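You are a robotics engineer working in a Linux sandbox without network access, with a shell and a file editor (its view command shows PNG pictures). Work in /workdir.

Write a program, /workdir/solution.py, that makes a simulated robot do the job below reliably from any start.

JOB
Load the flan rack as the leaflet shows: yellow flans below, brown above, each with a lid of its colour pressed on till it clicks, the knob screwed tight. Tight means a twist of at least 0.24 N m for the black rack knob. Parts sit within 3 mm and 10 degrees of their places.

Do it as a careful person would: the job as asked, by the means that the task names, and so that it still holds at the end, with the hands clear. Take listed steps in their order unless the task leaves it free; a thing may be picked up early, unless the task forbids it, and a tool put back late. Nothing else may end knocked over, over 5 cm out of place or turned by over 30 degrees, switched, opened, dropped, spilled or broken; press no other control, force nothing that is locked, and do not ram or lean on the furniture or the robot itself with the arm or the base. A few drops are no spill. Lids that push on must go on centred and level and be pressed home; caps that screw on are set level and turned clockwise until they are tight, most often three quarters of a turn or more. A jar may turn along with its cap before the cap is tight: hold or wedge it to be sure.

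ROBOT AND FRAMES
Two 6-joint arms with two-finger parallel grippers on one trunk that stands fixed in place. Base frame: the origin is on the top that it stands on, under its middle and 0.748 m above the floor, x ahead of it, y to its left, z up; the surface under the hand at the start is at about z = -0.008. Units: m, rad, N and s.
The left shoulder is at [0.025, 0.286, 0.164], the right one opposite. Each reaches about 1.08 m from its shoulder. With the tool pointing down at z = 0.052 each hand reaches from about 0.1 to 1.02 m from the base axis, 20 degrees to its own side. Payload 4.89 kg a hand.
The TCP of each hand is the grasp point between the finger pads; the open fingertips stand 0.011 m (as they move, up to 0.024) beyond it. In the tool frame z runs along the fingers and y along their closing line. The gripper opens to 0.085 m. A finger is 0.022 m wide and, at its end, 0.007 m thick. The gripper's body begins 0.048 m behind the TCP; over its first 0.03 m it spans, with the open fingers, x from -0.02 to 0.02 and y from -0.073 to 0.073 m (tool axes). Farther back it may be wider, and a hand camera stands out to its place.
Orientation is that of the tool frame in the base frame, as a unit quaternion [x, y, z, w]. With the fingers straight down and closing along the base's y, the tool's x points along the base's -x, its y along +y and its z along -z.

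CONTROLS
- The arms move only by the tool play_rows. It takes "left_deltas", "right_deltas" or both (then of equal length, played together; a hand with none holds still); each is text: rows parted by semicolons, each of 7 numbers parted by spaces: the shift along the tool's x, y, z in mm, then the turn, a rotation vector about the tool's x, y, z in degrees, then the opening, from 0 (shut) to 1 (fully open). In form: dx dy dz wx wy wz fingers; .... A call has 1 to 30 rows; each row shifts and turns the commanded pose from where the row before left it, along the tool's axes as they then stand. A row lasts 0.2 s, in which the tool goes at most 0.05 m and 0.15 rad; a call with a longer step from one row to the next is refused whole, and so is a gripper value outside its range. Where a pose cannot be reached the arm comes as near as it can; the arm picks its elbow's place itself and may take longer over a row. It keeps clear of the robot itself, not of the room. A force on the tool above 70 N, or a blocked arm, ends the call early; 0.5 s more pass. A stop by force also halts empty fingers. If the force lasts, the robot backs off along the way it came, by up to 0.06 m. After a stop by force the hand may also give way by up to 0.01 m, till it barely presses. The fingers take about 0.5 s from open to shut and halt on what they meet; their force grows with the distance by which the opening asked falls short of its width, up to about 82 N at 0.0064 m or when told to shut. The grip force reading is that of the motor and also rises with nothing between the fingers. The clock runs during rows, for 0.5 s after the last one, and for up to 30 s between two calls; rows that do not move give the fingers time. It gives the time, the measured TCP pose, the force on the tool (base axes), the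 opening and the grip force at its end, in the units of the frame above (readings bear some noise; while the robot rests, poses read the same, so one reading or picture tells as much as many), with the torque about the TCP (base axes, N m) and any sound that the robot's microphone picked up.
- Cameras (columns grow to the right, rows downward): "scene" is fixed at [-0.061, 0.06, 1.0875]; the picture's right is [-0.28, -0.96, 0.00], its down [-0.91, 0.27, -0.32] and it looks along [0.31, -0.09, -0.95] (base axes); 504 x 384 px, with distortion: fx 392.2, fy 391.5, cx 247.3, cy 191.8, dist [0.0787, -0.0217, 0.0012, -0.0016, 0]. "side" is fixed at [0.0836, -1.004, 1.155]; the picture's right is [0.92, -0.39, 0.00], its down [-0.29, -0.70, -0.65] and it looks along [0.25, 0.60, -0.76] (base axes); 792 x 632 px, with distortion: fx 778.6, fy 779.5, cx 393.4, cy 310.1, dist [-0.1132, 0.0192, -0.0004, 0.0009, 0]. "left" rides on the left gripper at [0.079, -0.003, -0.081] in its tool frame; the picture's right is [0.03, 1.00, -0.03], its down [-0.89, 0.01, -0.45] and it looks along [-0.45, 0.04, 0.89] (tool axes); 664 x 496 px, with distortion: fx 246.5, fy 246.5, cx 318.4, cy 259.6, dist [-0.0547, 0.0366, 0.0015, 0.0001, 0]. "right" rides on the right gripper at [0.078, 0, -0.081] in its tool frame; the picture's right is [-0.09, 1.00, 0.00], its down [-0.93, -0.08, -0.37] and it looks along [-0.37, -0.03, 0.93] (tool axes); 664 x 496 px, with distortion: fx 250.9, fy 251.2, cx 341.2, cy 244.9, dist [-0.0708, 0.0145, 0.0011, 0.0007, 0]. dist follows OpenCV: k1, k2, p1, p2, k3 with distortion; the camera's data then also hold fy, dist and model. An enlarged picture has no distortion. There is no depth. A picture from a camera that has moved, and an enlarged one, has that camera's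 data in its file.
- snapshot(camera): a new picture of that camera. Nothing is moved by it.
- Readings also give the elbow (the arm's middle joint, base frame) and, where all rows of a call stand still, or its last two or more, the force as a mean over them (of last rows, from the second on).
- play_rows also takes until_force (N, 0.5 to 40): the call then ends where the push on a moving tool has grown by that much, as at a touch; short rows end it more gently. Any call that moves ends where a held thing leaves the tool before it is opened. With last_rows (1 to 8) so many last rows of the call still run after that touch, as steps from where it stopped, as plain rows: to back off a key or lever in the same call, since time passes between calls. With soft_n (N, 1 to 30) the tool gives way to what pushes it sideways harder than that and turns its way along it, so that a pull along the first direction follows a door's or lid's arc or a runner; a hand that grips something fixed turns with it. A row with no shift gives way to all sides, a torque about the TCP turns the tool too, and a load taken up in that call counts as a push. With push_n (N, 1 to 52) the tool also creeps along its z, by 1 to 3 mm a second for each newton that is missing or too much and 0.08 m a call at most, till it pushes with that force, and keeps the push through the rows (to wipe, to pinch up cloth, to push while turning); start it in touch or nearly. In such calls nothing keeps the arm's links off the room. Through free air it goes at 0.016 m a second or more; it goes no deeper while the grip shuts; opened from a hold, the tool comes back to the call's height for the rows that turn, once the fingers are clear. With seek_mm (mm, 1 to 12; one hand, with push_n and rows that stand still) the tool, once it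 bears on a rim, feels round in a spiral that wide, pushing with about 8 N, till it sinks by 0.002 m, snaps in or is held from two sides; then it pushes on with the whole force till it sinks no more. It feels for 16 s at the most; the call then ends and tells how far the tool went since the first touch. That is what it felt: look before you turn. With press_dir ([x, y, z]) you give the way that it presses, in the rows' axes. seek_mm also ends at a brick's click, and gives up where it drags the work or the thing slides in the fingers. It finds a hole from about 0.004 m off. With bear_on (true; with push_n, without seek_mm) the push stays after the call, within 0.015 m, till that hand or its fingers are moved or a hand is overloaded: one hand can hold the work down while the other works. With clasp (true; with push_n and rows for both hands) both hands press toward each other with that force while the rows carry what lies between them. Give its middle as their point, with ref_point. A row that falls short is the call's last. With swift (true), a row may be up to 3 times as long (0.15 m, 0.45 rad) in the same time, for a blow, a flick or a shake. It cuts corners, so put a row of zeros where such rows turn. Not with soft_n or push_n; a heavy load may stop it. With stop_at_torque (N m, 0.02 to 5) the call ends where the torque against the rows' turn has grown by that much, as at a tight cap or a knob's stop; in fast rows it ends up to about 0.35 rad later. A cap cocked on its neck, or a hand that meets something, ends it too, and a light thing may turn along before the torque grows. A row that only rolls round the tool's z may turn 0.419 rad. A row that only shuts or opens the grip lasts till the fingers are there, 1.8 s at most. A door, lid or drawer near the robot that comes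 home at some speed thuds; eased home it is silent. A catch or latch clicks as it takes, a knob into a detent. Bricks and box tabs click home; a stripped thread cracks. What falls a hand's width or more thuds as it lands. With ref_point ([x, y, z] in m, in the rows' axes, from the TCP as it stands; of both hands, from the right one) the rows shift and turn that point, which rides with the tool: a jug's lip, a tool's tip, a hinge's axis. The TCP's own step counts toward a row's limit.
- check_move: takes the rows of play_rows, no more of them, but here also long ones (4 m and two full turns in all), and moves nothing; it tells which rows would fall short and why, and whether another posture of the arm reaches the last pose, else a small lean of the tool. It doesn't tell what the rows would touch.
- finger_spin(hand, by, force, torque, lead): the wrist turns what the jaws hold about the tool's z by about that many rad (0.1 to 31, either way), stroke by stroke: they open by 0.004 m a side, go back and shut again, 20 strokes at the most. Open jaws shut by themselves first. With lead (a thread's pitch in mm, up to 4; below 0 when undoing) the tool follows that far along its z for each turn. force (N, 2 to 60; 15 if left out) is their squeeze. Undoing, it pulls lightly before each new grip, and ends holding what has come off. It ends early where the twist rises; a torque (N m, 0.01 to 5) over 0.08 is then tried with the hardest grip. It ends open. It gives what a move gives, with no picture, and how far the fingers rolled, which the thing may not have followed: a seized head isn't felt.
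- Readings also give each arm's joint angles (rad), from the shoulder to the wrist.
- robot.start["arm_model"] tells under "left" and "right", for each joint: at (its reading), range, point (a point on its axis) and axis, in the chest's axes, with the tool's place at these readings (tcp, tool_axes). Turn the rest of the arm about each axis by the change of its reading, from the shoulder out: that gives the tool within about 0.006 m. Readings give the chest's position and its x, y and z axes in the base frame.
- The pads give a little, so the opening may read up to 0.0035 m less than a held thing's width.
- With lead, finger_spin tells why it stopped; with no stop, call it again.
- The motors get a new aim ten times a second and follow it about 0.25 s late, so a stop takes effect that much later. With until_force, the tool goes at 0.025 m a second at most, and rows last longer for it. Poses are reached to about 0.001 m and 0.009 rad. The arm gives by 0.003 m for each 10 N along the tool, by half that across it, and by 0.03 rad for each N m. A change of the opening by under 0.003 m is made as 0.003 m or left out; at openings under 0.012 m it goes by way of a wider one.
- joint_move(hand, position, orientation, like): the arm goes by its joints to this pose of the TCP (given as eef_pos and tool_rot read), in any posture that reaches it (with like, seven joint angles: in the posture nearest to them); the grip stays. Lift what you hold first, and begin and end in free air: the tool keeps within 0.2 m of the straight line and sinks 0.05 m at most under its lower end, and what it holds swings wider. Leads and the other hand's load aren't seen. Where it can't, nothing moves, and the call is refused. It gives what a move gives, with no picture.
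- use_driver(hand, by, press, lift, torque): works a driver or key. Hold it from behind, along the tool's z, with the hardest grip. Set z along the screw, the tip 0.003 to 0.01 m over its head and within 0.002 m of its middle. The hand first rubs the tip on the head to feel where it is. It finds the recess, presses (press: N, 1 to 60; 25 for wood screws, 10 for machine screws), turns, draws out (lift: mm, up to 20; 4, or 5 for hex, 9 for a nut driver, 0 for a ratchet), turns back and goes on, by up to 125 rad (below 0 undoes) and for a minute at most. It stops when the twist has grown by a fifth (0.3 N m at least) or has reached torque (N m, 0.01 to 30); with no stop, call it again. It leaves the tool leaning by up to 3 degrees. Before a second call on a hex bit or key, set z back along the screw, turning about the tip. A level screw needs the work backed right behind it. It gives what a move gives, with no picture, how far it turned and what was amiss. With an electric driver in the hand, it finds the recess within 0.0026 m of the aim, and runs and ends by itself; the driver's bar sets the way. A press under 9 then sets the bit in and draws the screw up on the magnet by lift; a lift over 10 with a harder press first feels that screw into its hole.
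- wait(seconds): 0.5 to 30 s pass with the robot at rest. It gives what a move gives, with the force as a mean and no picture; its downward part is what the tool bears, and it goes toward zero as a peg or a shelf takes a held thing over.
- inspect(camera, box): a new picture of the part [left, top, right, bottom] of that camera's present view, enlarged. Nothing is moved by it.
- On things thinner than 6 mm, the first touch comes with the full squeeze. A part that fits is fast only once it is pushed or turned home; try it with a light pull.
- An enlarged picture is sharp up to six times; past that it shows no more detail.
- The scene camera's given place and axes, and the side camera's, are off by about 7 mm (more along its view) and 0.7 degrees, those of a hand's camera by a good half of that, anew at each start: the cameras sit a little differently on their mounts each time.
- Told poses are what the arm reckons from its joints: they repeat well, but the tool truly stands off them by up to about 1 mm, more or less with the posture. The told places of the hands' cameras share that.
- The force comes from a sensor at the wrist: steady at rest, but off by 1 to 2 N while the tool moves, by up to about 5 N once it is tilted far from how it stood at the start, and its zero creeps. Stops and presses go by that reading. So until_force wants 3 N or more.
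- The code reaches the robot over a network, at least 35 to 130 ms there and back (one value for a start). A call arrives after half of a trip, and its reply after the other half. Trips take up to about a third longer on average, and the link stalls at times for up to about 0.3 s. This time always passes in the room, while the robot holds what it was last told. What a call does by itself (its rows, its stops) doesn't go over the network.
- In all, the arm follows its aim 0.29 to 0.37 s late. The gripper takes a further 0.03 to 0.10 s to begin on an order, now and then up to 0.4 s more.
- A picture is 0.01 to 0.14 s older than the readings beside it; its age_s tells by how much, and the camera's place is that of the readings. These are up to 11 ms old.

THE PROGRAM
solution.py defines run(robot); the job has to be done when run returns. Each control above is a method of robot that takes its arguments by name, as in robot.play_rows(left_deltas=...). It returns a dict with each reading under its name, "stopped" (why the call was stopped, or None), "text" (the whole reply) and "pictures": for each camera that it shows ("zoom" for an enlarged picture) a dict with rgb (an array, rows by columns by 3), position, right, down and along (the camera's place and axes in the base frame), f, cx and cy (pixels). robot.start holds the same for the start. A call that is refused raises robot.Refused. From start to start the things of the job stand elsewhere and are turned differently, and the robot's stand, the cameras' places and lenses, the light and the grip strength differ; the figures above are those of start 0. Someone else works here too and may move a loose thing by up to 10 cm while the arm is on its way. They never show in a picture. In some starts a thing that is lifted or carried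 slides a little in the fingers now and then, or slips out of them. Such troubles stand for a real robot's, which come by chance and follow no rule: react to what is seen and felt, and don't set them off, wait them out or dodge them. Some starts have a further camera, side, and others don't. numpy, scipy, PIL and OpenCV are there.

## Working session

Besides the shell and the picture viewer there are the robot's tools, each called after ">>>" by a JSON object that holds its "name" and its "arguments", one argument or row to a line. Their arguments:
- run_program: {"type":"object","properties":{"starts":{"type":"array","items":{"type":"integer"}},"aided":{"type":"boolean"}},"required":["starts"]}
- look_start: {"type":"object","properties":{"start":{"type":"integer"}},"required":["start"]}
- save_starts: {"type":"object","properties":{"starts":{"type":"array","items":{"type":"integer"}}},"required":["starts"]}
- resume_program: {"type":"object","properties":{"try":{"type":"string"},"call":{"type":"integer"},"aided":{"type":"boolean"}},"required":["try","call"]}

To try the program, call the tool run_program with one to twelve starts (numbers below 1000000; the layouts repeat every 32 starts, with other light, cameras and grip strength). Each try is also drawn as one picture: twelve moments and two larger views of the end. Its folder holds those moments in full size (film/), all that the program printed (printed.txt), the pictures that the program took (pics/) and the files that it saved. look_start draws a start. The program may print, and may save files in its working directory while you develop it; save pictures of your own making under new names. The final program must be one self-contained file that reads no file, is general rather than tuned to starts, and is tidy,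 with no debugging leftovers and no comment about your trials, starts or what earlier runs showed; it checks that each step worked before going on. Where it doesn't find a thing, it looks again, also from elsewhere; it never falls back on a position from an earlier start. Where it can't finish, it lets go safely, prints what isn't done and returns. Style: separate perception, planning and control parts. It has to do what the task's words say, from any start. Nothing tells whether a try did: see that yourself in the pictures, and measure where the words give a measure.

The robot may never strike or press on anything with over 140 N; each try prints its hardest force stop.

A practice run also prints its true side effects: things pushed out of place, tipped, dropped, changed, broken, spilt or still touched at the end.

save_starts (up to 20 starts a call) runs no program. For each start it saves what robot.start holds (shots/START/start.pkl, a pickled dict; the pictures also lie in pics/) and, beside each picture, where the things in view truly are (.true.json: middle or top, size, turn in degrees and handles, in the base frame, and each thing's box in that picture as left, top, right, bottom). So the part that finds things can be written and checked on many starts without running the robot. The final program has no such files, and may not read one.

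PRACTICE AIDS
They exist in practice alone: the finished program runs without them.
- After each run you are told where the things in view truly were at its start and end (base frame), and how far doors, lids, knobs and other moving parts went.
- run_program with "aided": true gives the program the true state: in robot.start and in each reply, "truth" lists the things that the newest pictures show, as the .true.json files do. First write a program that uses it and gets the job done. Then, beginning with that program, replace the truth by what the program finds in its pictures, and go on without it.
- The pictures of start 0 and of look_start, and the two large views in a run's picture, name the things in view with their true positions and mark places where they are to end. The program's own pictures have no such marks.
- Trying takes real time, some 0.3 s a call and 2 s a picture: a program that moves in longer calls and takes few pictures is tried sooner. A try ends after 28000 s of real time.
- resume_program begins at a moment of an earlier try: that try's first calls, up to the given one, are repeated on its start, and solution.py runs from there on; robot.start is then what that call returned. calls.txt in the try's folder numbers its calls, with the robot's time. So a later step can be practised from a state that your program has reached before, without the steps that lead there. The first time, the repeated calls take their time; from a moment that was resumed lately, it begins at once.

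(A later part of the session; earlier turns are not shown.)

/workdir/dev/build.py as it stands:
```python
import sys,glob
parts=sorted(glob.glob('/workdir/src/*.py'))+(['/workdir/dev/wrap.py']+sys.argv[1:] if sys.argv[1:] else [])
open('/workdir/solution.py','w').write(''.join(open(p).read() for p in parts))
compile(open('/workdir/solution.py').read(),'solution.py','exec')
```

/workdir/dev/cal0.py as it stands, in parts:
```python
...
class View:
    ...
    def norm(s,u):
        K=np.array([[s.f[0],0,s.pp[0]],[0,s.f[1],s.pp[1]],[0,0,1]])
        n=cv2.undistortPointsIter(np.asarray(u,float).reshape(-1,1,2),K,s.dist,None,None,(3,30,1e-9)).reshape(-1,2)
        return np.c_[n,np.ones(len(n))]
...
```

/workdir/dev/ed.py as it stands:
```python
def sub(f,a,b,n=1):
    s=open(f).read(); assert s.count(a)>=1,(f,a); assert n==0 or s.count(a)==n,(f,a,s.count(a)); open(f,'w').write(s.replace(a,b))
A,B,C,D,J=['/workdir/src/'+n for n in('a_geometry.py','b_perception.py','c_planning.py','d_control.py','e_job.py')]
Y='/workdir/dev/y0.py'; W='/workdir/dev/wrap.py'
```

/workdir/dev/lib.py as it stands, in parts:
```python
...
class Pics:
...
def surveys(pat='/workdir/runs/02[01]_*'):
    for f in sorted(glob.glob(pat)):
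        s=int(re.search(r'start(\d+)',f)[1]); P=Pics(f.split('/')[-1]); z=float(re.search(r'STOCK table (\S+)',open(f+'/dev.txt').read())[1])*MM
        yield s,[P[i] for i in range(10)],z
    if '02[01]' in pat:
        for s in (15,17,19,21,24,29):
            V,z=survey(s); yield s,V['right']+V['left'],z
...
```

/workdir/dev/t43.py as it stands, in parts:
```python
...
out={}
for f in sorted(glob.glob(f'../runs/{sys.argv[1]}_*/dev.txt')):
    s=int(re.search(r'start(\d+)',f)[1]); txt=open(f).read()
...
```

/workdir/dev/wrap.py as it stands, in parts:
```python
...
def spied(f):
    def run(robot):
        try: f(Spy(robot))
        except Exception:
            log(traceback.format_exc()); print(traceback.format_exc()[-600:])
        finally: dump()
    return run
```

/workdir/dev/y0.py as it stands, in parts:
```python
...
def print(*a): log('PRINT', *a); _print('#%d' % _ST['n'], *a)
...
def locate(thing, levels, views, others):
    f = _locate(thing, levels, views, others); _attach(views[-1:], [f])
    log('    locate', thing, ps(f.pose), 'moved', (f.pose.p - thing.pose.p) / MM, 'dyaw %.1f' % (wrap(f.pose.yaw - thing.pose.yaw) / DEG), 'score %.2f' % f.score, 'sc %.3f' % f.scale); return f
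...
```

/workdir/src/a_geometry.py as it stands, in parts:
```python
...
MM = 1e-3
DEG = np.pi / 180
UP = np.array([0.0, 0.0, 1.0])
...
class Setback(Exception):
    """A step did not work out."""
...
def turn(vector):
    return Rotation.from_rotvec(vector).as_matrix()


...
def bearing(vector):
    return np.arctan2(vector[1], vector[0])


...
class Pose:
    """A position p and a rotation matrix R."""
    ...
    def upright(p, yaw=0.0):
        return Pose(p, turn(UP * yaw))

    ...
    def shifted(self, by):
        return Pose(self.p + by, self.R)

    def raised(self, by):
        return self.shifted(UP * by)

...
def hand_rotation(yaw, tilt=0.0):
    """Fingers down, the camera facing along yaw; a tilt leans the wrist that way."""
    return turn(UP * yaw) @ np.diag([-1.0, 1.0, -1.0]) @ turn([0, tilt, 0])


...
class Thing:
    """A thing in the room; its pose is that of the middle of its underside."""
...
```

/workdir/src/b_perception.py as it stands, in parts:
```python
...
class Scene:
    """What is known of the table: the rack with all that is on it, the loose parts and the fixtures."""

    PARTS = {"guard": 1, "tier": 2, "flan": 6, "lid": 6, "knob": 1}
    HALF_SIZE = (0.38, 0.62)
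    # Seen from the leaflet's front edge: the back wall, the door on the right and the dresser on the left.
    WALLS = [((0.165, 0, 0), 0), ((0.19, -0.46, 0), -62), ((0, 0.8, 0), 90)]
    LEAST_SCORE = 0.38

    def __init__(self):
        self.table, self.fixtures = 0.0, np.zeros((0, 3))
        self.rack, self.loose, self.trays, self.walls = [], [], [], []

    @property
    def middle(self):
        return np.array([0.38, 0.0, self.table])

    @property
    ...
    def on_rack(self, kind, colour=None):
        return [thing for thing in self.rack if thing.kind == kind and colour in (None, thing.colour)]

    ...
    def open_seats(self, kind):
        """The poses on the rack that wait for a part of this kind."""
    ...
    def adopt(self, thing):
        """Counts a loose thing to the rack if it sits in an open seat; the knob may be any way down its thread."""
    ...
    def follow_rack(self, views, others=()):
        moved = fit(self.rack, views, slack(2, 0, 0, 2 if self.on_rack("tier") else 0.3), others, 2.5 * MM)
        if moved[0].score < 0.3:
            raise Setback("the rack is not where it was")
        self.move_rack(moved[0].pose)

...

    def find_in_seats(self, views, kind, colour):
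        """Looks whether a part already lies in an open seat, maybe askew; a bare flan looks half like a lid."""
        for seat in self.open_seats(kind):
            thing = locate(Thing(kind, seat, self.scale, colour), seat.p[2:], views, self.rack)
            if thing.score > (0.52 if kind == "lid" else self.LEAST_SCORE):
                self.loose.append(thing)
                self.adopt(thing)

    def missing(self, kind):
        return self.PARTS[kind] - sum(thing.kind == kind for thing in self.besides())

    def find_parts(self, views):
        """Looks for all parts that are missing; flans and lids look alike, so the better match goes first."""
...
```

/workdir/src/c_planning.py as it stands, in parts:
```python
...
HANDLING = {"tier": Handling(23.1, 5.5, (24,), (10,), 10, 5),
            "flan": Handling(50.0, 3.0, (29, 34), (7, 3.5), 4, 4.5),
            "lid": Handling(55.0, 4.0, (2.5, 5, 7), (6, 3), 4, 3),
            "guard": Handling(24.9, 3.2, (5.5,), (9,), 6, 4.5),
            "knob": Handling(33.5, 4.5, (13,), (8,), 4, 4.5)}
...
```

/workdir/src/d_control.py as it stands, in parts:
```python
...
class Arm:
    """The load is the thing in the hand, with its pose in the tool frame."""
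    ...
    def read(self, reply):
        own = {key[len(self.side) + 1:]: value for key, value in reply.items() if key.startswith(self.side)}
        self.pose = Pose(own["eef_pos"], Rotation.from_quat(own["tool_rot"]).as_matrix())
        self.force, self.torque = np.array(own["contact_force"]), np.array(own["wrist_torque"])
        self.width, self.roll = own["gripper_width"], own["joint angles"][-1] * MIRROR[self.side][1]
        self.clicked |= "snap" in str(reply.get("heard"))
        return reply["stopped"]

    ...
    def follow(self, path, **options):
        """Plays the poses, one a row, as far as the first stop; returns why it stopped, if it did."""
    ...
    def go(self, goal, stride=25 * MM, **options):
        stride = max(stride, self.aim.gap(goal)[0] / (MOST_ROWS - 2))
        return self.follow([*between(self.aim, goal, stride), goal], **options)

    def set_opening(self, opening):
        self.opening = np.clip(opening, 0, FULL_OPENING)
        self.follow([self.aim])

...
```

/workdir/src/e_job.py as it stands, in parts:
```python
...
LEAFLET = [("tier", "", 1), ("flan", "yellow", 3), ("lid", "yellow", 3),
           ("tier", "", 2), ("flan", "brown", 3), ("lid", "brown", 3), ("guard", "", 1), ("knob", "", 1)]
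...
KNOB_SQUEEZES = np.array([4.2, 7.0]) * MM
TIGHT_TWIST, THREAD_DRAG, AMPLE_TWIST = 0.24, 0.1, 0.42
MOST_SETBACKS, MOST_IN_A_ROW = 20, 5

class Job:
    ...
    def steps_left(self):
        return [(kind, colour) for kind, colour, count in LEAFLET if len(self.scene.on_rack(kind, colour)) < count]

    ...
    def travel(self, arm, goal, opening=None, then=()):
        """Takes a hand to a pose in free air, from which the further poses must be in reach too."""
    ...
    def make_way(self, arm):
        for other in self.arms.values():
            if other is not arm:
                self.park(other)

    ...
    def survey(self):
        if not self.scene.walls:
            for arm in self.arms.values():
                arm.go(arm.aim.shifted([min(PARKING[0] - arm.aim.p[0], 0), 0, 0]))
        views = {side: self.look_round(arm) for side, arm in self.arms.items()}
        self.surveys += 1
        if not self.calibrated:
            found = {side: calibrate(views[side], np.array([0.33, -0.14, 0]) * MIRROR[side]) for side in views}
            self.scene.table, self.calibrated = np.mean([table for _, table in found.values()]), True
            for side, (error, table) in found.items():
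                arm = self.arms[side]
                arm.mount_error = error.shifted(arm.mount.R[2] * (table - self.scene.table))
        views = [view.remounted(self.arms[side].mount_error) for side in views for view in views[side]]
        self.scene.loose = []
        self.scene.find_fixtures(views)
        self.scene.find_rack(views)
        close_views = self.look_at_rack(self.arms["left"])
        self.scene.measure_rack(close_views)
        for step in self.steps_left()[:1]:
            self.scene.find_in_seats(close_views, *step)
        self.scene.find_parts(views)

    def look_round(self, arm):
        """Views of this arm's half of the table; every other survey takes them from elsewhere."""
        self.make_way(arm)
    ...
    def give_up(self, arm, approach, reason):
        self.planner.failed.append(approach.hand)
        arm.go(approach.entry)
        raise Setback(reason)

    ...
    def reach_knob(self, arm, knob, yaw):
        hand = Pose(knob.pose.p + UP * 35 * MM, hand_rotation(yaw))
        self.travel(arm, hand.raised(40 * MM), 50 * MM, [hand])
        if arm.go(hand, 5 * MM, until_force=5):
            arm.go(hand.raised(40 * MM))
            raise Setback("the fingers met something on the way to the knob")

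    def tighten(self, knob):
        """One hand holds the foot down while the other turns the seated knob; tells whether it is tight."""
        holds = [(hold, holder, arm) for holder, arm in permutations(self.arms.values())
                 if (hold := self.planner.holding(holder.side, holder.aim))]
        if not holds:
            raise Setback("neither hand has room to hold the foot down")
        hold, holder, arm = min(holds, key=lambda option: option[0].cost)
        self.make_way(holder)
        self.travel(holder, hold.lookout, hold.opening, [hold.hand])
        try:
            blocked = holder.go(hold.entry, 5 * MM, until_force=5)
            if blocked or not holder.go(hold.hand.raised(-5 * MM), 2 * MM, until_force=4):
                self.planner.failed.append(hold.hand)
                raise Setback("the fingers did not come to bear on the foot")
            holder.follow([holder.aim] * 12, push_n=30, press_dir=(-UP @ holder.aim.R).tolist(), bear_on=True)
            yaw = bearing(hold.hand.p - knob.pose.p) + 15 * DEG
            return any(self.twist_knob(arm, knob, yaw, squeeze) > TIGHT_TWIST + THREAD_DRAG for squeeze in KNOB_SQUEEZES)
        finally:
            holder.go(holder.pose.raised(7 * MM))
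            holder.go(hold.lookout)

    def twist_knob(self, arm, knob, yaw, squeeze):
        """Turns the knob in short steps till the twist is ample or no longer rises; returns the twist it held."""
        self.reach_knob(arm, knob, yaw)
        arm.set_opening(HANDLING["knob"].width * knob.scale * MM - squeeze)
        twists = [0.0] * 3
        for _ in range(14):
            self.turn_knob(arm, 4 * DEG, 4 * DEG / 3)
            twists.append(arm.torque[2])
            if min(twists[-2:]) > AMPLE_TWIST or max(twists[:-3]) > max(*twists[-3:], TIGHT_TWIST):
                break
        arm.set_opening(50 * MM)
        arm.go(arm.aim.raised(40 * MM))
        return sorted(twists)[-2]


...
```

```bash
cd /workdir/dev && python - <<'EOF'
from ed import *
s=open(J).read()
a=s.index('        self.make_way(holder)'); b=s.index('    def twist_knob(self')
s=s[:a]+'''        self.hold_foot(holder, hold)
        try:
            twist = 0.0
            for squeeze in KNOB_SQUEEZES:
                if twist < AMPLE_TWIST:
                    self.reach_knob(arm, knob, bearing(hold.hand.p - knob.pose.p) + 15 * DEG)
                    twist = max(twist, self.twist_knob(arm, knob, squeeze))
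            return twist > TIGHT_TWIST + THREAD_DRAG
        finally:
            holder.go(hold.entry.raised(HOLDING_FORCE * ARM_GIVE))
            holder.go(hold.lookout)

    def hold_foot(self, arm, hold):
        self.make_way(arm)
        self.travel(arm, hold.lookout, hold.opening, [hold.hand])
        if arm.go(hold.entry, 5 * MM, until_force=5) or not arm.go(hold.hand.raised(-5 * MM), 2 * MM, until_force=4):
            self.give_up(arm, hold, "the fingers did not come to bear on the foot")
        arm.follow([arm.aim] * 12, push_n=HOLDING_FORCE, press_dir=(-UP @ arm.aim.R).tolist(), bear_on=True)

'''+s[b:]
open(J,'w').write(s)
sub(J,'''    def twist_knob(self, arm, knob, yaw, squeeze):''','''    def twist_knob(self, arm, knob, squeeze):''')
sub(J,'''        self.reach_knob(arm, knob, yaw)
        arm.set_opening(HANDLING''','''        arm.set_opening(HANDLING''')
sub(J,'''        arm.go(approach.entry)
        raise Setback(reason)''','''        arm.go(approach.lookout)
        raise Setback(reason)''')
sub(J,'''TIGHT_TWIST, THREAD_DRAG, AMPLE_TWIST = 0.24, 0.1, 0.42
''','''HOLDING_FORCE, ARM_GIVE = 30, 0.3 * MM
TIGHT_TWIST, THREAD_DRAG, AMPLE_TWIST = 0.24, 0.1, 0.47
''')
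EOF
cat > t45.py <<'EOF'
from lib import *
for f in sorted(glob.glob(f'../runs/{sys.argv[1]}_*/dev.txt')):
    s=int(re.search(r'start(\d+)',f)[1]); txt=open(f).read()
    for blk in txt.split('== PICK ')[1:]:
        L=re.findall(r'soft_n=\S+ \((\S+) (\S+) \S+ y(\S+) t(\S+)\) F \[(.*?)\] T \[(.*?)\].*\n    lowered to (\S+)',blk)
        if len(L)>1:
            pl=re.findall(r'place \((\S+) (\S+)',blk)[0]; R=turn(UP*float(L[0][2])*DEG)[:2,:2]
            print(s,blk[:blk.index('(')],'t',L[0][3],'pic',re.findall(r'pic (\d+) .*\n    held',blk),*[re.sub(' +',' ',x) for x in re.findall(r'(?:held .*|flan) moved (.*)',blk)])
            print('     ',*['%s>%s'%((np.array(l[:2],float)-np.array(pl,float))@R,l[6]) for l in L])
EOF
python t45.py 030
```

```text
0 brown lid right  t 40.3 pic ['151'] [0.23 0.56 0.18] turn [ 0.01 -0.01 0.01] score 0.94 [ 0.21 -0.42 0. ] 0.51
      [0.01 0.78]>5.5 [ 0.77 -0.79]>6.1 [-0.88  0.35]>6.4 [1.3 0.6]>0.9
37 yellow flan left  t 0.0 pic ['46'] [-0.78 -0.78 -0. ] turn [-0.17 -0.07 -0. ] score 0.84
      [-0.02 -1.17]>5.2 [-0.96 -1.13]>4.6 [-0.94  0.84]>0.4
37 guard left  t 0.2 pic ['122'] [ 0.5 -0.68 0.05] turn [ 0.18 -0.07 -3.4 ] score 0.68
      [0.24 0.77]>0.2 [0.38 0.6 ]>-0.0
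57 guard right  t 0.3 pic ['89'] [ 0.03 1.45 -0.04] turn [0.02 0.34 0.48] score 0.60
      [-0.25  0.86]>27.5 [-0.71 -0.41]>28.0 [-0.    0.73]>0.8
58 brown flan left  t 0.3 pic ['81'] [ 0.05 -0.51 0. ] turn [ 0.23 -0.2 0. ] score 0.85
      [0.17 0.51]>5.0 [ 1.72 -0.12]>6.6 [-1.32 -1.12]>0.4
58 brown lid right  t 0.3 pic ['101'] [ 0. -0.2 -0.02] turn [ 0.02 -0.28 -0. ] score 0.79 [ 0.03 -0.04 0. ] 0.77
      [0.05 0.3 ]>5.6 [-0.71  0.02]>5.6 [0.37 0.95]>0.4
7 yellow lid right  t 0.1 pic ['50'] [0.18 0.4 0.02] turn [-0.01 -0.06 -0. ] score 0.84 [0.04 0.17 0. ] 0.60
      [0.44 0.26]>5.4 [-0.3   0.53]>6.8 [0.82 0.09]>0.9
7 brown lid right  t 15.1 pic ['75'] [0.12 0.59 0.03] turn [ 0.02 -0.11 0.01] score 0.76 [-0.04 -0.1 0. ] 0.53
      [0.6 0.5]>6.0 [ 1.1 -1.1]>6.1 [-1.5   0.69]>6.6 [0.9 0.5]>5.4 [ 0.2 -0.3]>6.2 [-0.3  1.3]>6.0 [1.  0.3]>1.1
```

```bash
cd /workdir/dev && export OMP_NUM_THREADS=1 && cat > t46.py <<'EOF'
from lib import *
rows=[]
for f in sorted(glob.glob(f'../runs/{sys.argv[1]}_*/dev.txt')):
    s=int(re.search(r'start(\d+)',f)[1]); txt=open(f).read()
    for m in re.finditer(r'held (?:\w+ )?(\w+) moved.*\n(?:.*\n){1,2}    place \((\S+) (\S+) \S+ y(\S+) t(\S+)\).*\n.*until_force=8 \((\S+) (\S+) .*\n(?:#.* \((\S+) (\S+) .*\n)??.*soft_n=\S+ \((\S+) (\S+) .*\n    lowered to (\S+)',txt):
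        g=m.groups(); p=np.array(g[1:3],float); e=np.array(g[5:7],float)-p; c=np.array(g[9:11],float)-p
        e2=np.array(g[7:9],float)-p if g[7] else e
        rows.append((g[0],s,*e,*c,float(g[11]),*e2))
a=np.array([r[2:] for r in rows]); n=lambda v:np.percentile(np.linalg.norm(v,axis=1),[10,50,90,100])
print(len(a),'entry',n(a[:,:2]),'corrected',n(a[:,5:7]),'contact',n(a[:,2:4]),'drift',n(a[:,2:4]-a[:,5:7]))
for r in rows:
    if r[6]>3: print(r[0],r[1],np.array(r[2:]))
print(np.corrcoef(a[:,5:7].ravel(),a[:,2:4].ravel())[0,1])
for s in sorted(set(r[1] for r in rows)): b=np.array([r[2:] for r in rows if r[1]==s]); print(s,'%.2f %.2f;'%(n(b[:,:2])[1],n(b[:,2:4])[1]),end=' ')
EOF
python t46.py '0[23][08]'
```

```text
322 entry [0.2  0.5  0.85 1.6 ] corrected [0.2  0.5  0.85 1.6 ] contact [0.2  0.5  0.95 1.84] drift [0.14 0.42 0.92 2.09]
guard 16 [-0.1  0.2 -0.2  0.1 26.7 -0.1  0.2]
lid 22 [-0.7  0.  -0.6  0.   5.  -0.7  0. ]
guard 22 [ 0.3  0.4 -0.7  0.  26.8  0.3  0.4]
flan 25 [0.7 0.4 0.1 0.4 4.9 0.7 0.4]
flan 7 [-0.2  0.6 -0.2  0.3  5.1 -0.2  0.6]
flan 7 [ 0.1 -0.6 -0.4 -0.6  5.4  0.1 -0.6]
lid 7 [ 0.  -0.1 -0.1 -0.6  3.7  0.  -0.1]
guard 7 [ 0.  -0.1 -0.3 -0.2 28.3  0.  -0.1]
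lid 0 [-0.9 -0.1 -0.5  0.6  5.5 -0.9 -0.1]
flan 37 [ 0.8 -0.2  1.  -0.6  5.2  0.8 -0.2]
guard 57 [ 0.   0.2 -0.9  0.  27.5  0.   0.2]
flan 58 [0.1 0.1 0.5 0.2 5.  0.1 0.1]
lid 58 [-0.1 -0.9 -0.3  0.   5.6 -0.1 -0.9]
lid 7 [-0.2 -0.2 -0.5 -0.1  5.4 -0.2 -0.2]
flan 7 [ 0.3  0.1 -0.4  0.   4.   0.3  0.1]
lid 7 [0.2 0.1 0.6 0.5 6.  0.2 0.1]
0.4979302446646
0 0.48 0.44; 7 0.47 0.59; 16 0.43 0.45; 18 0.51 0.51; 20 0.39 0.50; 22 0.50 0.52; 23 0.45 0.56; 25 0.66 0.41; 26 0.45 0.46; 27 0.36 0.48; 28 0.50 0.52; 30 0.52 0.47; 31 0.61 0.34; 37 0.41 0.50; 54 0.47 0.58; 57 0.46 0.57; 58 0.36 0.42; 
```

```bash
cd /workdir/dev && cat > y1.py <<'EOF'

def run(robot):
    arm = Arm(robot, 'right'); arm.track = lambda aim, st: setattr(arm, 'aim', aim)
    rng = np.random.default_rng(0); base = arm.aim.shifted([-.1, 0, 0])
    for k in range(8):
        goal = Pose(base.p + rng.uniform(-.04, .04, 3), hand_rotation(rng.uniform(0, 1)))
        arm.go(goal.raised(.065)); arm.go(goal); out = []
        e = lambda: out.append('%5.1f %4.1f' % tuple((arm.pose.p - goal.p)[:2] / MM))
        e(); arm.follow([arm.aim] * 2); e()
        arm.go(arm.aim.raised(-5 * MM), 2 * MM); e()
        for _ in range(2):
            arm.go(arm.aim.shifted((goal.p - arm.pose.p) * [1, 1, 0])); out.append('c'); e()
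        for _ in range(3):
            arm.go(arm.aim.raised(-3 * MM), 2 * MM, **(dict(soft_n=1, until_force=4) if k % 2 else dict(until_force=4))); e()
        print(*out, sep=' |')
run = spied(run)
EOF
cd .. && python dev/build.py dev/y1.py
```

```text
(no output)
```

>>> {"name": "run_program", "arguments": {
  "starts": [7],
  "aided": true
}}

```text
start 7: the program ran to its end; ended at 96 s after 72 calls; force stops 0; side effects: none; picture: runs/032_start7/film.png
truly, at the start (base frame, m): rack foot middle [0.303, -0.022, 0.068], turned -71.0 degrees; three-cup tier middle [0.525, 0.348, 0.02], turned -54.0 degrees; three-cup tier middle [0.626, -0.274, 0.02], turned 142.0 degrees; egg flan middle [0.322, 0.348, 0.02], turned 87.0 degrees; egg flan middle [0.221, 0.3, 0.02], turned 55.0 degrees; egg flan middle [0.221, 0.117, 0.02], turned -27.0 degrees; coffee flan middle [0.218, 0.201, 0.02], turned 73.0 degrees; coffee flan middle [0.291, 0.247, 0.02], turned 20.0 degrees; coffee flan middle [0.333, 0.161, 0.02], turned 84.0 degrees; spoked lid guard middle [0.457, 0.037, 0.002], turned -76.0 degrees; yellow flan lid middle [0.428, -0.172, 0.005], turned -133.0 degrees; yellow flan lid middle [0.439, -0.384, 0.005], turned 147.0 degrees; yellow flan lid middle [0.397, -0.251, 0.005], turned 175.0 degrees; brown flan lid middle [0.339, -0.394, 0.005], turned 134.0 degrees; brown flan lid middle [0.236, -0.247, -0.001], turned 20.0 degrees; brown flan lid middle [0.333, -0.204, 0.005], turned -141.0 degrees
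truly, at the end (base frame, m): rack foot middle [0.303, -0.022, 0.068], turned -71.0 degrees; three-cup tier middle [0.525, 0.348, 0.02], turned -54.0 degrees; three-cup tier middle [0.626, -0.274, 0.02], turned 142.0 degrees; egg flan middle [0.322, 0.348, 0.02], turned 87.0 degrees; egg flan middle [0.221, 0.3, 0.02], turned 55.0 degrees; egg flan middle [0.221, 0.117, 0.02], turned -27.0 degrees; coffee flan middle [0.218, 0.201, 0.02], turned 73.0 degrees; coffee flan middle [0.291, 0.247, 0.02], turned 20.0 degrees; coffee flan middle [0.333, 0.161, 0.02], turned 84.0 degrees; spoked lid guard middle [0.457, 0.037, 0.002], turned -76.0 degrees; yellow flan lid middle [0.428, -0.172, 0.005], turned -133.0 degrees; yellow flan lid middle [0.439, -0.384, 0.005], turned 147.0 degrees; yellow flan lid middle [0.397, -0.251, 0.005], turned 175.0 degrees; brown flan lid middle [0.339, -0.394, 0.005], turned 134.0 degrees; brown flan lid middle [0.236, -0.247, -0.001], turned 20.0 degrees; brown flan lid middle [0.333, -0.204, 0.005], turned -141.0 degrees
 -0.4  0.9 | -0.4  0.8 | -0.4  0.7 |c |  0.6 -0.8 |c | -0.3  0.6 | -0.4  0.6 | -0.2  0.7 | -0.2  0.7
  0.0  0.8 |  0.0  0.9 |  0.1  1.0 |c | -0.2 -0.1 |c | -0.2 -0.1 |  0.0 -0.0 | -0.3 -0.0 |  0.0 -0.2
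  0.4  0.4 |  0.5  0.4 |  0.5  0.4 |c | -0.7  0.9 |c |  0.1 -0.6 |  0.4 -0.6 |  0.3 -0.5 |  0.2 -0.5
  0.2  0.9 |  0.2  0.9 |  0.3  0.8 |c |  0.0 -0.3 |c |  0.0 -0.2 |  0.1 -0.1 |  0.0 -0.1 | -0.1 -0.1
  0.0  0.3 |  0.0  0.4 |  0.1  0.6 |c |  0.1  0.5 |c | -0.1 -0.7 |  0.2 -0.6 |  0.0 -0.7 |  0.0 -0.6
  0.1  0.2 |  0.1  0.2 |  0.1  0.2 |c |  0.1  0.2 |c |  0.1  0.2 |  0.0  0.3 |  0.1  0.5 | -0.1  0.3
  0.1  1.0 |  0.1  1.0 |  0.5  1.0 |c | -0.0 -1.1 |c |  0.2  0.5 | -0.0  0.3 | -0.0  0.3 |  0.2  0.3
 -0.2  1.0 | -0.0  0.9 |  0.6  0.6 |c | -0.4 -0.2 |c | -0.5 -0.2 | -0.3  0.7 | -0.2  0.8 | -0.2  0.5
```

```bash
cd /workdir/dev && export OMP_NUM_THREADS=1 OPENBLAS_NUM_THREADS=1 && cat > t47.py <<'EOF'
from lib import *
S={}
for f in sorted(glob.glob('../runs/0[23][0138]_*/dev.txt')):
    run=f.split('/')[2]; txt=open(f).read()
    if 'STOCK' not in txt or run<'021': continue
    P=Pics(run)
    for m in re.finditer(r'  RACK .*\n((?:.*\n)*?)  POST .*\n(?:.*\n)*?  STOCK table (\S+).*\n((?:      .*\n)+)',txt):
        V=[P[int(i)] for i in re.findall(r' pic (\d+)',m[1])]
        for l in m[3].split('\n'):
            if l and ' R ' not in l: S.setdefault(('loose',l.split('(')[0].strip()),[]).append(float(l.split()[-1]))
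        sc=Scene(); sc.table=float(m[2])*MM; sc.rack=V[0].things
        left=[(k,c) for k,c,n in LEAFLET if len(sc.on_rack(k,c))<n]
        if left:
            k,c=left[0]
            for seat in sc.open_seats(k):
                t=locate(Thing(k,seat,sc.scale,c),seat.p[2:],V,sc.rack)
                S.setdefault(('open',c+k+str(len(sc.on_rack('tier')))),[]).append(round(t.score,2))
                if t.score>.38 and k!='lid': print(run,t,'%.2f'%t.score,(t.pose.p-seat.p)/MM,len(V))
        if len(sc.rack)>2:
            last=sc.rack.pop(); t=locate(last,last.pose.p[2:],V,sc.rack); S.setdefault(('real',str(last)),[]).append(round(t.score,2))
for k in sorted(S): print(k,len(S[k]),np.percentile(S[k],[0,5,50,95,100]))
EOF
python t47.py
```

```text
('loose', 'brown flan') 123 [0.69 0.71 0.76 0.79 0.81]
('loose', 'brown lid') 123 [0.59 0.61 0.67 0.71 0.72]
('loose', 'guard') 47 [0.39 0.41 0.69 0.73 0.73]
('loose', 'knob') 47 [0.76 0.77 0.82 0.87 0.89]
('loose', 'tier') 64 [0.41 0.58 0.66 0.69 0.7 ]
('loose', 'yellow flan') 80 [0.66 0.69 0.74 0.78 0.8 ]
('loose', 'yellow lid') 94 [0.47 0.53 0.61 0.68 0.7 ]
('open', 'brownflan4') 6 [0.12 0.12 0.18 0.2  0.2 ]
('open', 'guard4') 6 [0.16 0.16 0.18 0.27 0.28]
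('open', 'tier0') 25 [0.07 0.08 0.09 0.13 0.13]
('open', 'yellowflan2') 5 [0.15 0.16 0.18 0.23 0.24]
('open', 'yellowlid2') 18 [0.24 0.24 0.4  0.44 0.44]
('real', 'brown lid') 6 [0.   0.   0.   0.56 0.6 ]
('real', 'knob') 2 [0. 0. 0. 0. 0.]
('real', 'tier') 3 [0. 0. 0. 0. 0.]
('real', 'yellow flan') 4 [0. 0. 0. 0. 0.]
('real', 'yellow lid') 9 [0.   0.   0.   0.42 0.7 ]
```

```bash
cd /workdir/dev && export OMP_NUM_THREADS=1 OPENBLAS_NUM_THREADS=1 && python - <<'EOF'
from ed import *
sub('t47.py',"sc.rack=V[0].things","sc.rack=[Thing(k,Pose.upright(np.array([x,y,z],float)*MM,float(w)*DEG),V[0].things[0].scale,c.strip()) for c,k,x,y,z,w in re.findall(r' R (\\w+ )?(\\w+) \\((\\S+) (\\S+) (\\S+) y(\\S+) l',m[3])]")
sub('t47.py',"        sc=Scene();","            if l and ' R ' not in l and float(l.split()[-1])<.55: print(run,l.strip())\n        sc=Scene();")
EOF
python t47.py
```

```text
023_start7 yellow lid (429.7 -170.1 -0.8 y-0.0 l0.0) 0.54
023_start7 yellow lid (398.8 -250.0 -0.8 y0.0 l0.0) 0.51
023_start7 yellow lid (429.2 -170.2 -0.8 y-0.0 l0.0) 0.54
028_start16 guard (301.8 -62.6 115.9 y63.8 l0.0) 0.40
028_start16 guard 0.39 [0.48 0.69 0.  ] 5
028_start16 guard (300.8 -62.7 115.9 y58.8 l0.0) 0.39
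028_start16 guard 0.38 [-0.25  0.61  0.  ] 5
028_start16 guard (301.1 -63.6 115.9 y59.3 l0.0) 0.43
028_start16 guard 0.42 [-0.02 -0.31  0.  ] 5
028_start16 guard (301.3 -62.4 115.9 y60.2 l0.0) 0.39
028_start16 guard 0.38 [0.31 1.16 0.  ] 5
028_start7 yellow lid (398.8 -250.4 -0.8 y-0.0 l0.0) 0.51
028_start7 yellow lid (429.6 -170.3 -0.8 y0.0 l0.0) 0.54
030_start0 tier (203.4 -92.7 38.4 y76.0 l5.1) 0.41
030_start0 tier 0.40 [  0.59   0.7  -16.78] 4
030_start0 tier (203.7 -90.7 41.2 y76.4 l4.5) 0.41
030_start0 tier 0.41 [  0.63   0.68 -16.66] 4
030_start0 tier (203.6 -92.7 38.6 y75.9 l5.3) 0.41
030_start18 yellow lid (163.0 -302.2 2.2 y-0.0 l0.0) 0.54
030_start57 yellow lid (415.3 -350.5 -1.0 y-0.0 l0.0) 0.47
030_start57 yellow lid (398.2 -182.2 -1.0 y0.0 l0.0) 0.47
030_start7 yellow lid (429.7 -170.5 -0.7 y-0.0 l0.0) 0.53
030_start7 yellow lid (398.8 -250.6 -0.7 y-0.0 l0.0) 0.52
('loose', 'brown flan') 123 [0.69 0.71 0.76 0.79 0.81]
('loose', 'brown lid') 123 [0.59 0.61 0.67 0.71 0.72]
('loose', 'guard') 47 [0.39 0.41 0.69 0.73 0.73]
('loose', 'knob') 47 [0.76 0.77 0.82 0.87 0.89]
('loose', 'tier') 64 [0.41 0.58 0.66 0.69 0.7 ]
('loose', 'yellow flan') 80 [0.66 0.69 0.74 0.78 0.8 ]
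('loose', 'yellow lid') 94 [0.47 0.53 0.61 0.68 0.7 ]
('open', 'brownflan2') 6 [0.14 0.14 0.17 0.2  0.2 ]
('open', 'guard2') 6 [0.18 0.18 0.38 0.41 0.42]
('open', 'tier0') 25 [0.07 0.08 0.09 0.13 0.13]
('open', 'tier1') 5 [0.16 0.2  0.38 0.41 0.41]
('open', 'yellowflan1') 5 [0.15 0.16 0.18 0.23 0.24]
('open', 'yellowlid1') 13 [0.24 0.26 0.39 0.44 0.46]
('real', 'brown lid') 6 [0.42 0.42 0.46 0.67 0.71]
('real', 'knob') 2 [0.48 0.49 0.54 0.59 0.6 ]
('real', 'tier') 3 [0.59 0.59 0.6  0.67 0.68]
('real', 'yellow flan') 4 [0.48 0.49 0.58 0.61 0.61]
('real', 'yellow lid') 9 [0.59 0.61 0.7  0.81 0.83]
```

```bash
cd /workdir/dev && export OMP_NUM_THREADS=1 OPENBLAS_NUM_THREADS=1 && python - <<'EOF'
from ed import *
s=open(B).read()
a=s.index('    def find_in_seats(self'); b=s.index('    def missing(self')
s=s[:a]+s[b:]+'''
    def find_in_seats(self, views, kind, colour):
        """Looks whether a part that is not plainly on the table lies in an open seat, maybe askew."""
        doubtful = [thing for thing in self.loose if thing.kind == kind and thing.score < self.LEAST_SCORE + 0.07]
        for seat in self.open_seats(kind):
            thing = locate(Thing(kind, seat, self.scale, colour), seat.p[2:], views, self.rack)
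            if thing.score > self.LEAST_IN_SEAT[kind] and (self.missing(kind) or doubtful):
                if not self.missing(kind):
                    self.loose.remove(doubtful.pop())
                self.loose.append(thing)
                self.adopt(thing)
'''
open(B,'w').write(s)
sub(B,'''    LEAST_SCORE = 0.38
''','''    LEAST_SCORE = 0.38
    LEAST_IN_SEAT = {"guard": 0.3, "tier": 0.45, "flan": 0.33, "lid": 0.5, "knob": 0.33}
''')
sub(J,'''        for step in self.steps_left()[:1]:
            self.scene.find_in_seats(close_views, *step)
        self.scene.find_parts(views)
''','''        self.scene.find_parts(views)
        for step in self.steps_left()[:1]:
            self.scene.find_in_seats(close_views, *step)
''')
EOF
cat > t48.py <<'EOF'
from lib import *
S={}
for f in sorted(glob.glob(f'../runs/{sys.argv[1]}_*/dev.txt')):
    s=int(re.search(r'start(\d+)',f)[1]); txt=open(f).read()
    for blk in txt.split('== PICK ')[1:]:
        blk=blk.split('PRINT')[0]; name=blk[:blk.index('(')].rsplit(' ',2)[0]; seen=False
        for l in blk.split('\n'):
            if l.startswith('    held'): seen=True; S.setdefault(('held',name),[]).append((float(l.split()[-1]),s))
            elif l.startswith('    locate'): S.setdefault(('after' if seen else 'pick',name),[]).append((float(l.split()[-3]),s))
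            elif l.startswith('    rack'): S.setdefault(('rack',name),[]).append((float(l.split()[-1]),s))
for k in sorted(S): v=sorted(S[k]); print(*k,len(v),'med %.2f'%v[len(v)//2][0],*['%.2f(%d)'%x for x in v[:4]])
EOF
python t48.py '0[23][08]'
```

```text
after brown flan 60 med 0.69 0.58(7) 0.59(20) 0.59(37) 0.60(20)
after brown lid 53 med 0.77 0.60(57) 0.62(20) 0.64(0) 0.64(57)
after guard 31 med 0.68 0.47(57) 0.58(27) 0.59(26) 0.60(28)
after knob 19 med 0.82 0.71(57) 0.73(20) 0.76(31) 0.77(37)
after tier 40 med 0.66 0.54(57) 0.55(20) 0.59(28) 0.60(27)
after yellow flan 60 med 0.64 0.56(27) 0.56(37) 0.58(25) 0.58(26)
after yellow lid 53 med 0.82 0.62(57) 0.66(30) 0.69(28) 0.69(54)
held brown flan 60 med 0.84 0.65(20) 0.73(30) 0.75(31) 0.78(7)
held brown lid 60 med 0.79 0.70(26) 0.70(26) 0.71(0) 0.71(57)
held guard 23 med 0.69 0.60(57) 0.63(16) 0.64(16) 0.64(31)
held knob 19 med 0.84 0.75(30) 0.77(20) 0.79(54) 0.80(23)
held tier 40 med 0.68 0.60(7) 0.60(57) 0.61(20) 0.62(7)
held yellow flan 60 med 0.80 0.57(31) 0.62(0) 0.65(7) 0.67(7)
held yellow lid 60 med 0.80 0.56(30) 0.61(57) 0.66(37) 0.66(57)
pick brown flan 146 med 0.74 -0.20(6) 0.00(0) 0.00(0) 0.00(0)
pick brown lid 152 med 0.85 0.00(0) 0.00(0) 0.00(0) 0.00(0)
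pick guard 58 med 0.76 -0.60(6) -0.60(6) -0.10(0) -0.00(6)
pick knob 46 med 0.83 0.00(0) 0.00(0) 0.00(0) 0.00(0)
pick tier 116 med 0.70 -0.50(6) -0.20(6) -0.10(6) -0.10(6)
pick yellow flan 149 med 0.74 -0.10(0) 0.00(0) 0.00(0) 0.00(0)
pick yellow lid 171 med 0.86 0.00(0) 0.00(0) 0.00(0) 0.00(0)
rack brown flan 126 med 0.54 0.37(7) 0.39(0) 0.40(16) 0.40(28)
rack brown lid 119 med 0.52 0.34(7) 0.39(16) 0.40(7) 0.40(16)
rack guard 48 med 0.59 0.44(7) 0.45(16) 0.50(7) 0.51(22)
rack knob 94 med 0.54 0.40(7) 0.40(7) 0.40(7) 0.40(7)
rack tier 84 med 0.68 0.41(37) 0.41(57) 0.42(20) 0.45(26)
rack yellow flan 126 med 0.59 0.42(20) 0.45(30) 0.46(57) 0.47(20)
rack yellow lid 119 med 0.58 0.41(20) 0.44(20) 0.47(26) 0.48(20)
```

```bash
cd /workdir/dev && python - <<'EOF'
from ed import *
sub(B,"if moved[0].score < 0.3:","if moved[0].score < 0.27:")
EOF
cd .. && python dev/build.py dev/y0.py
```

```text
(no output)
```

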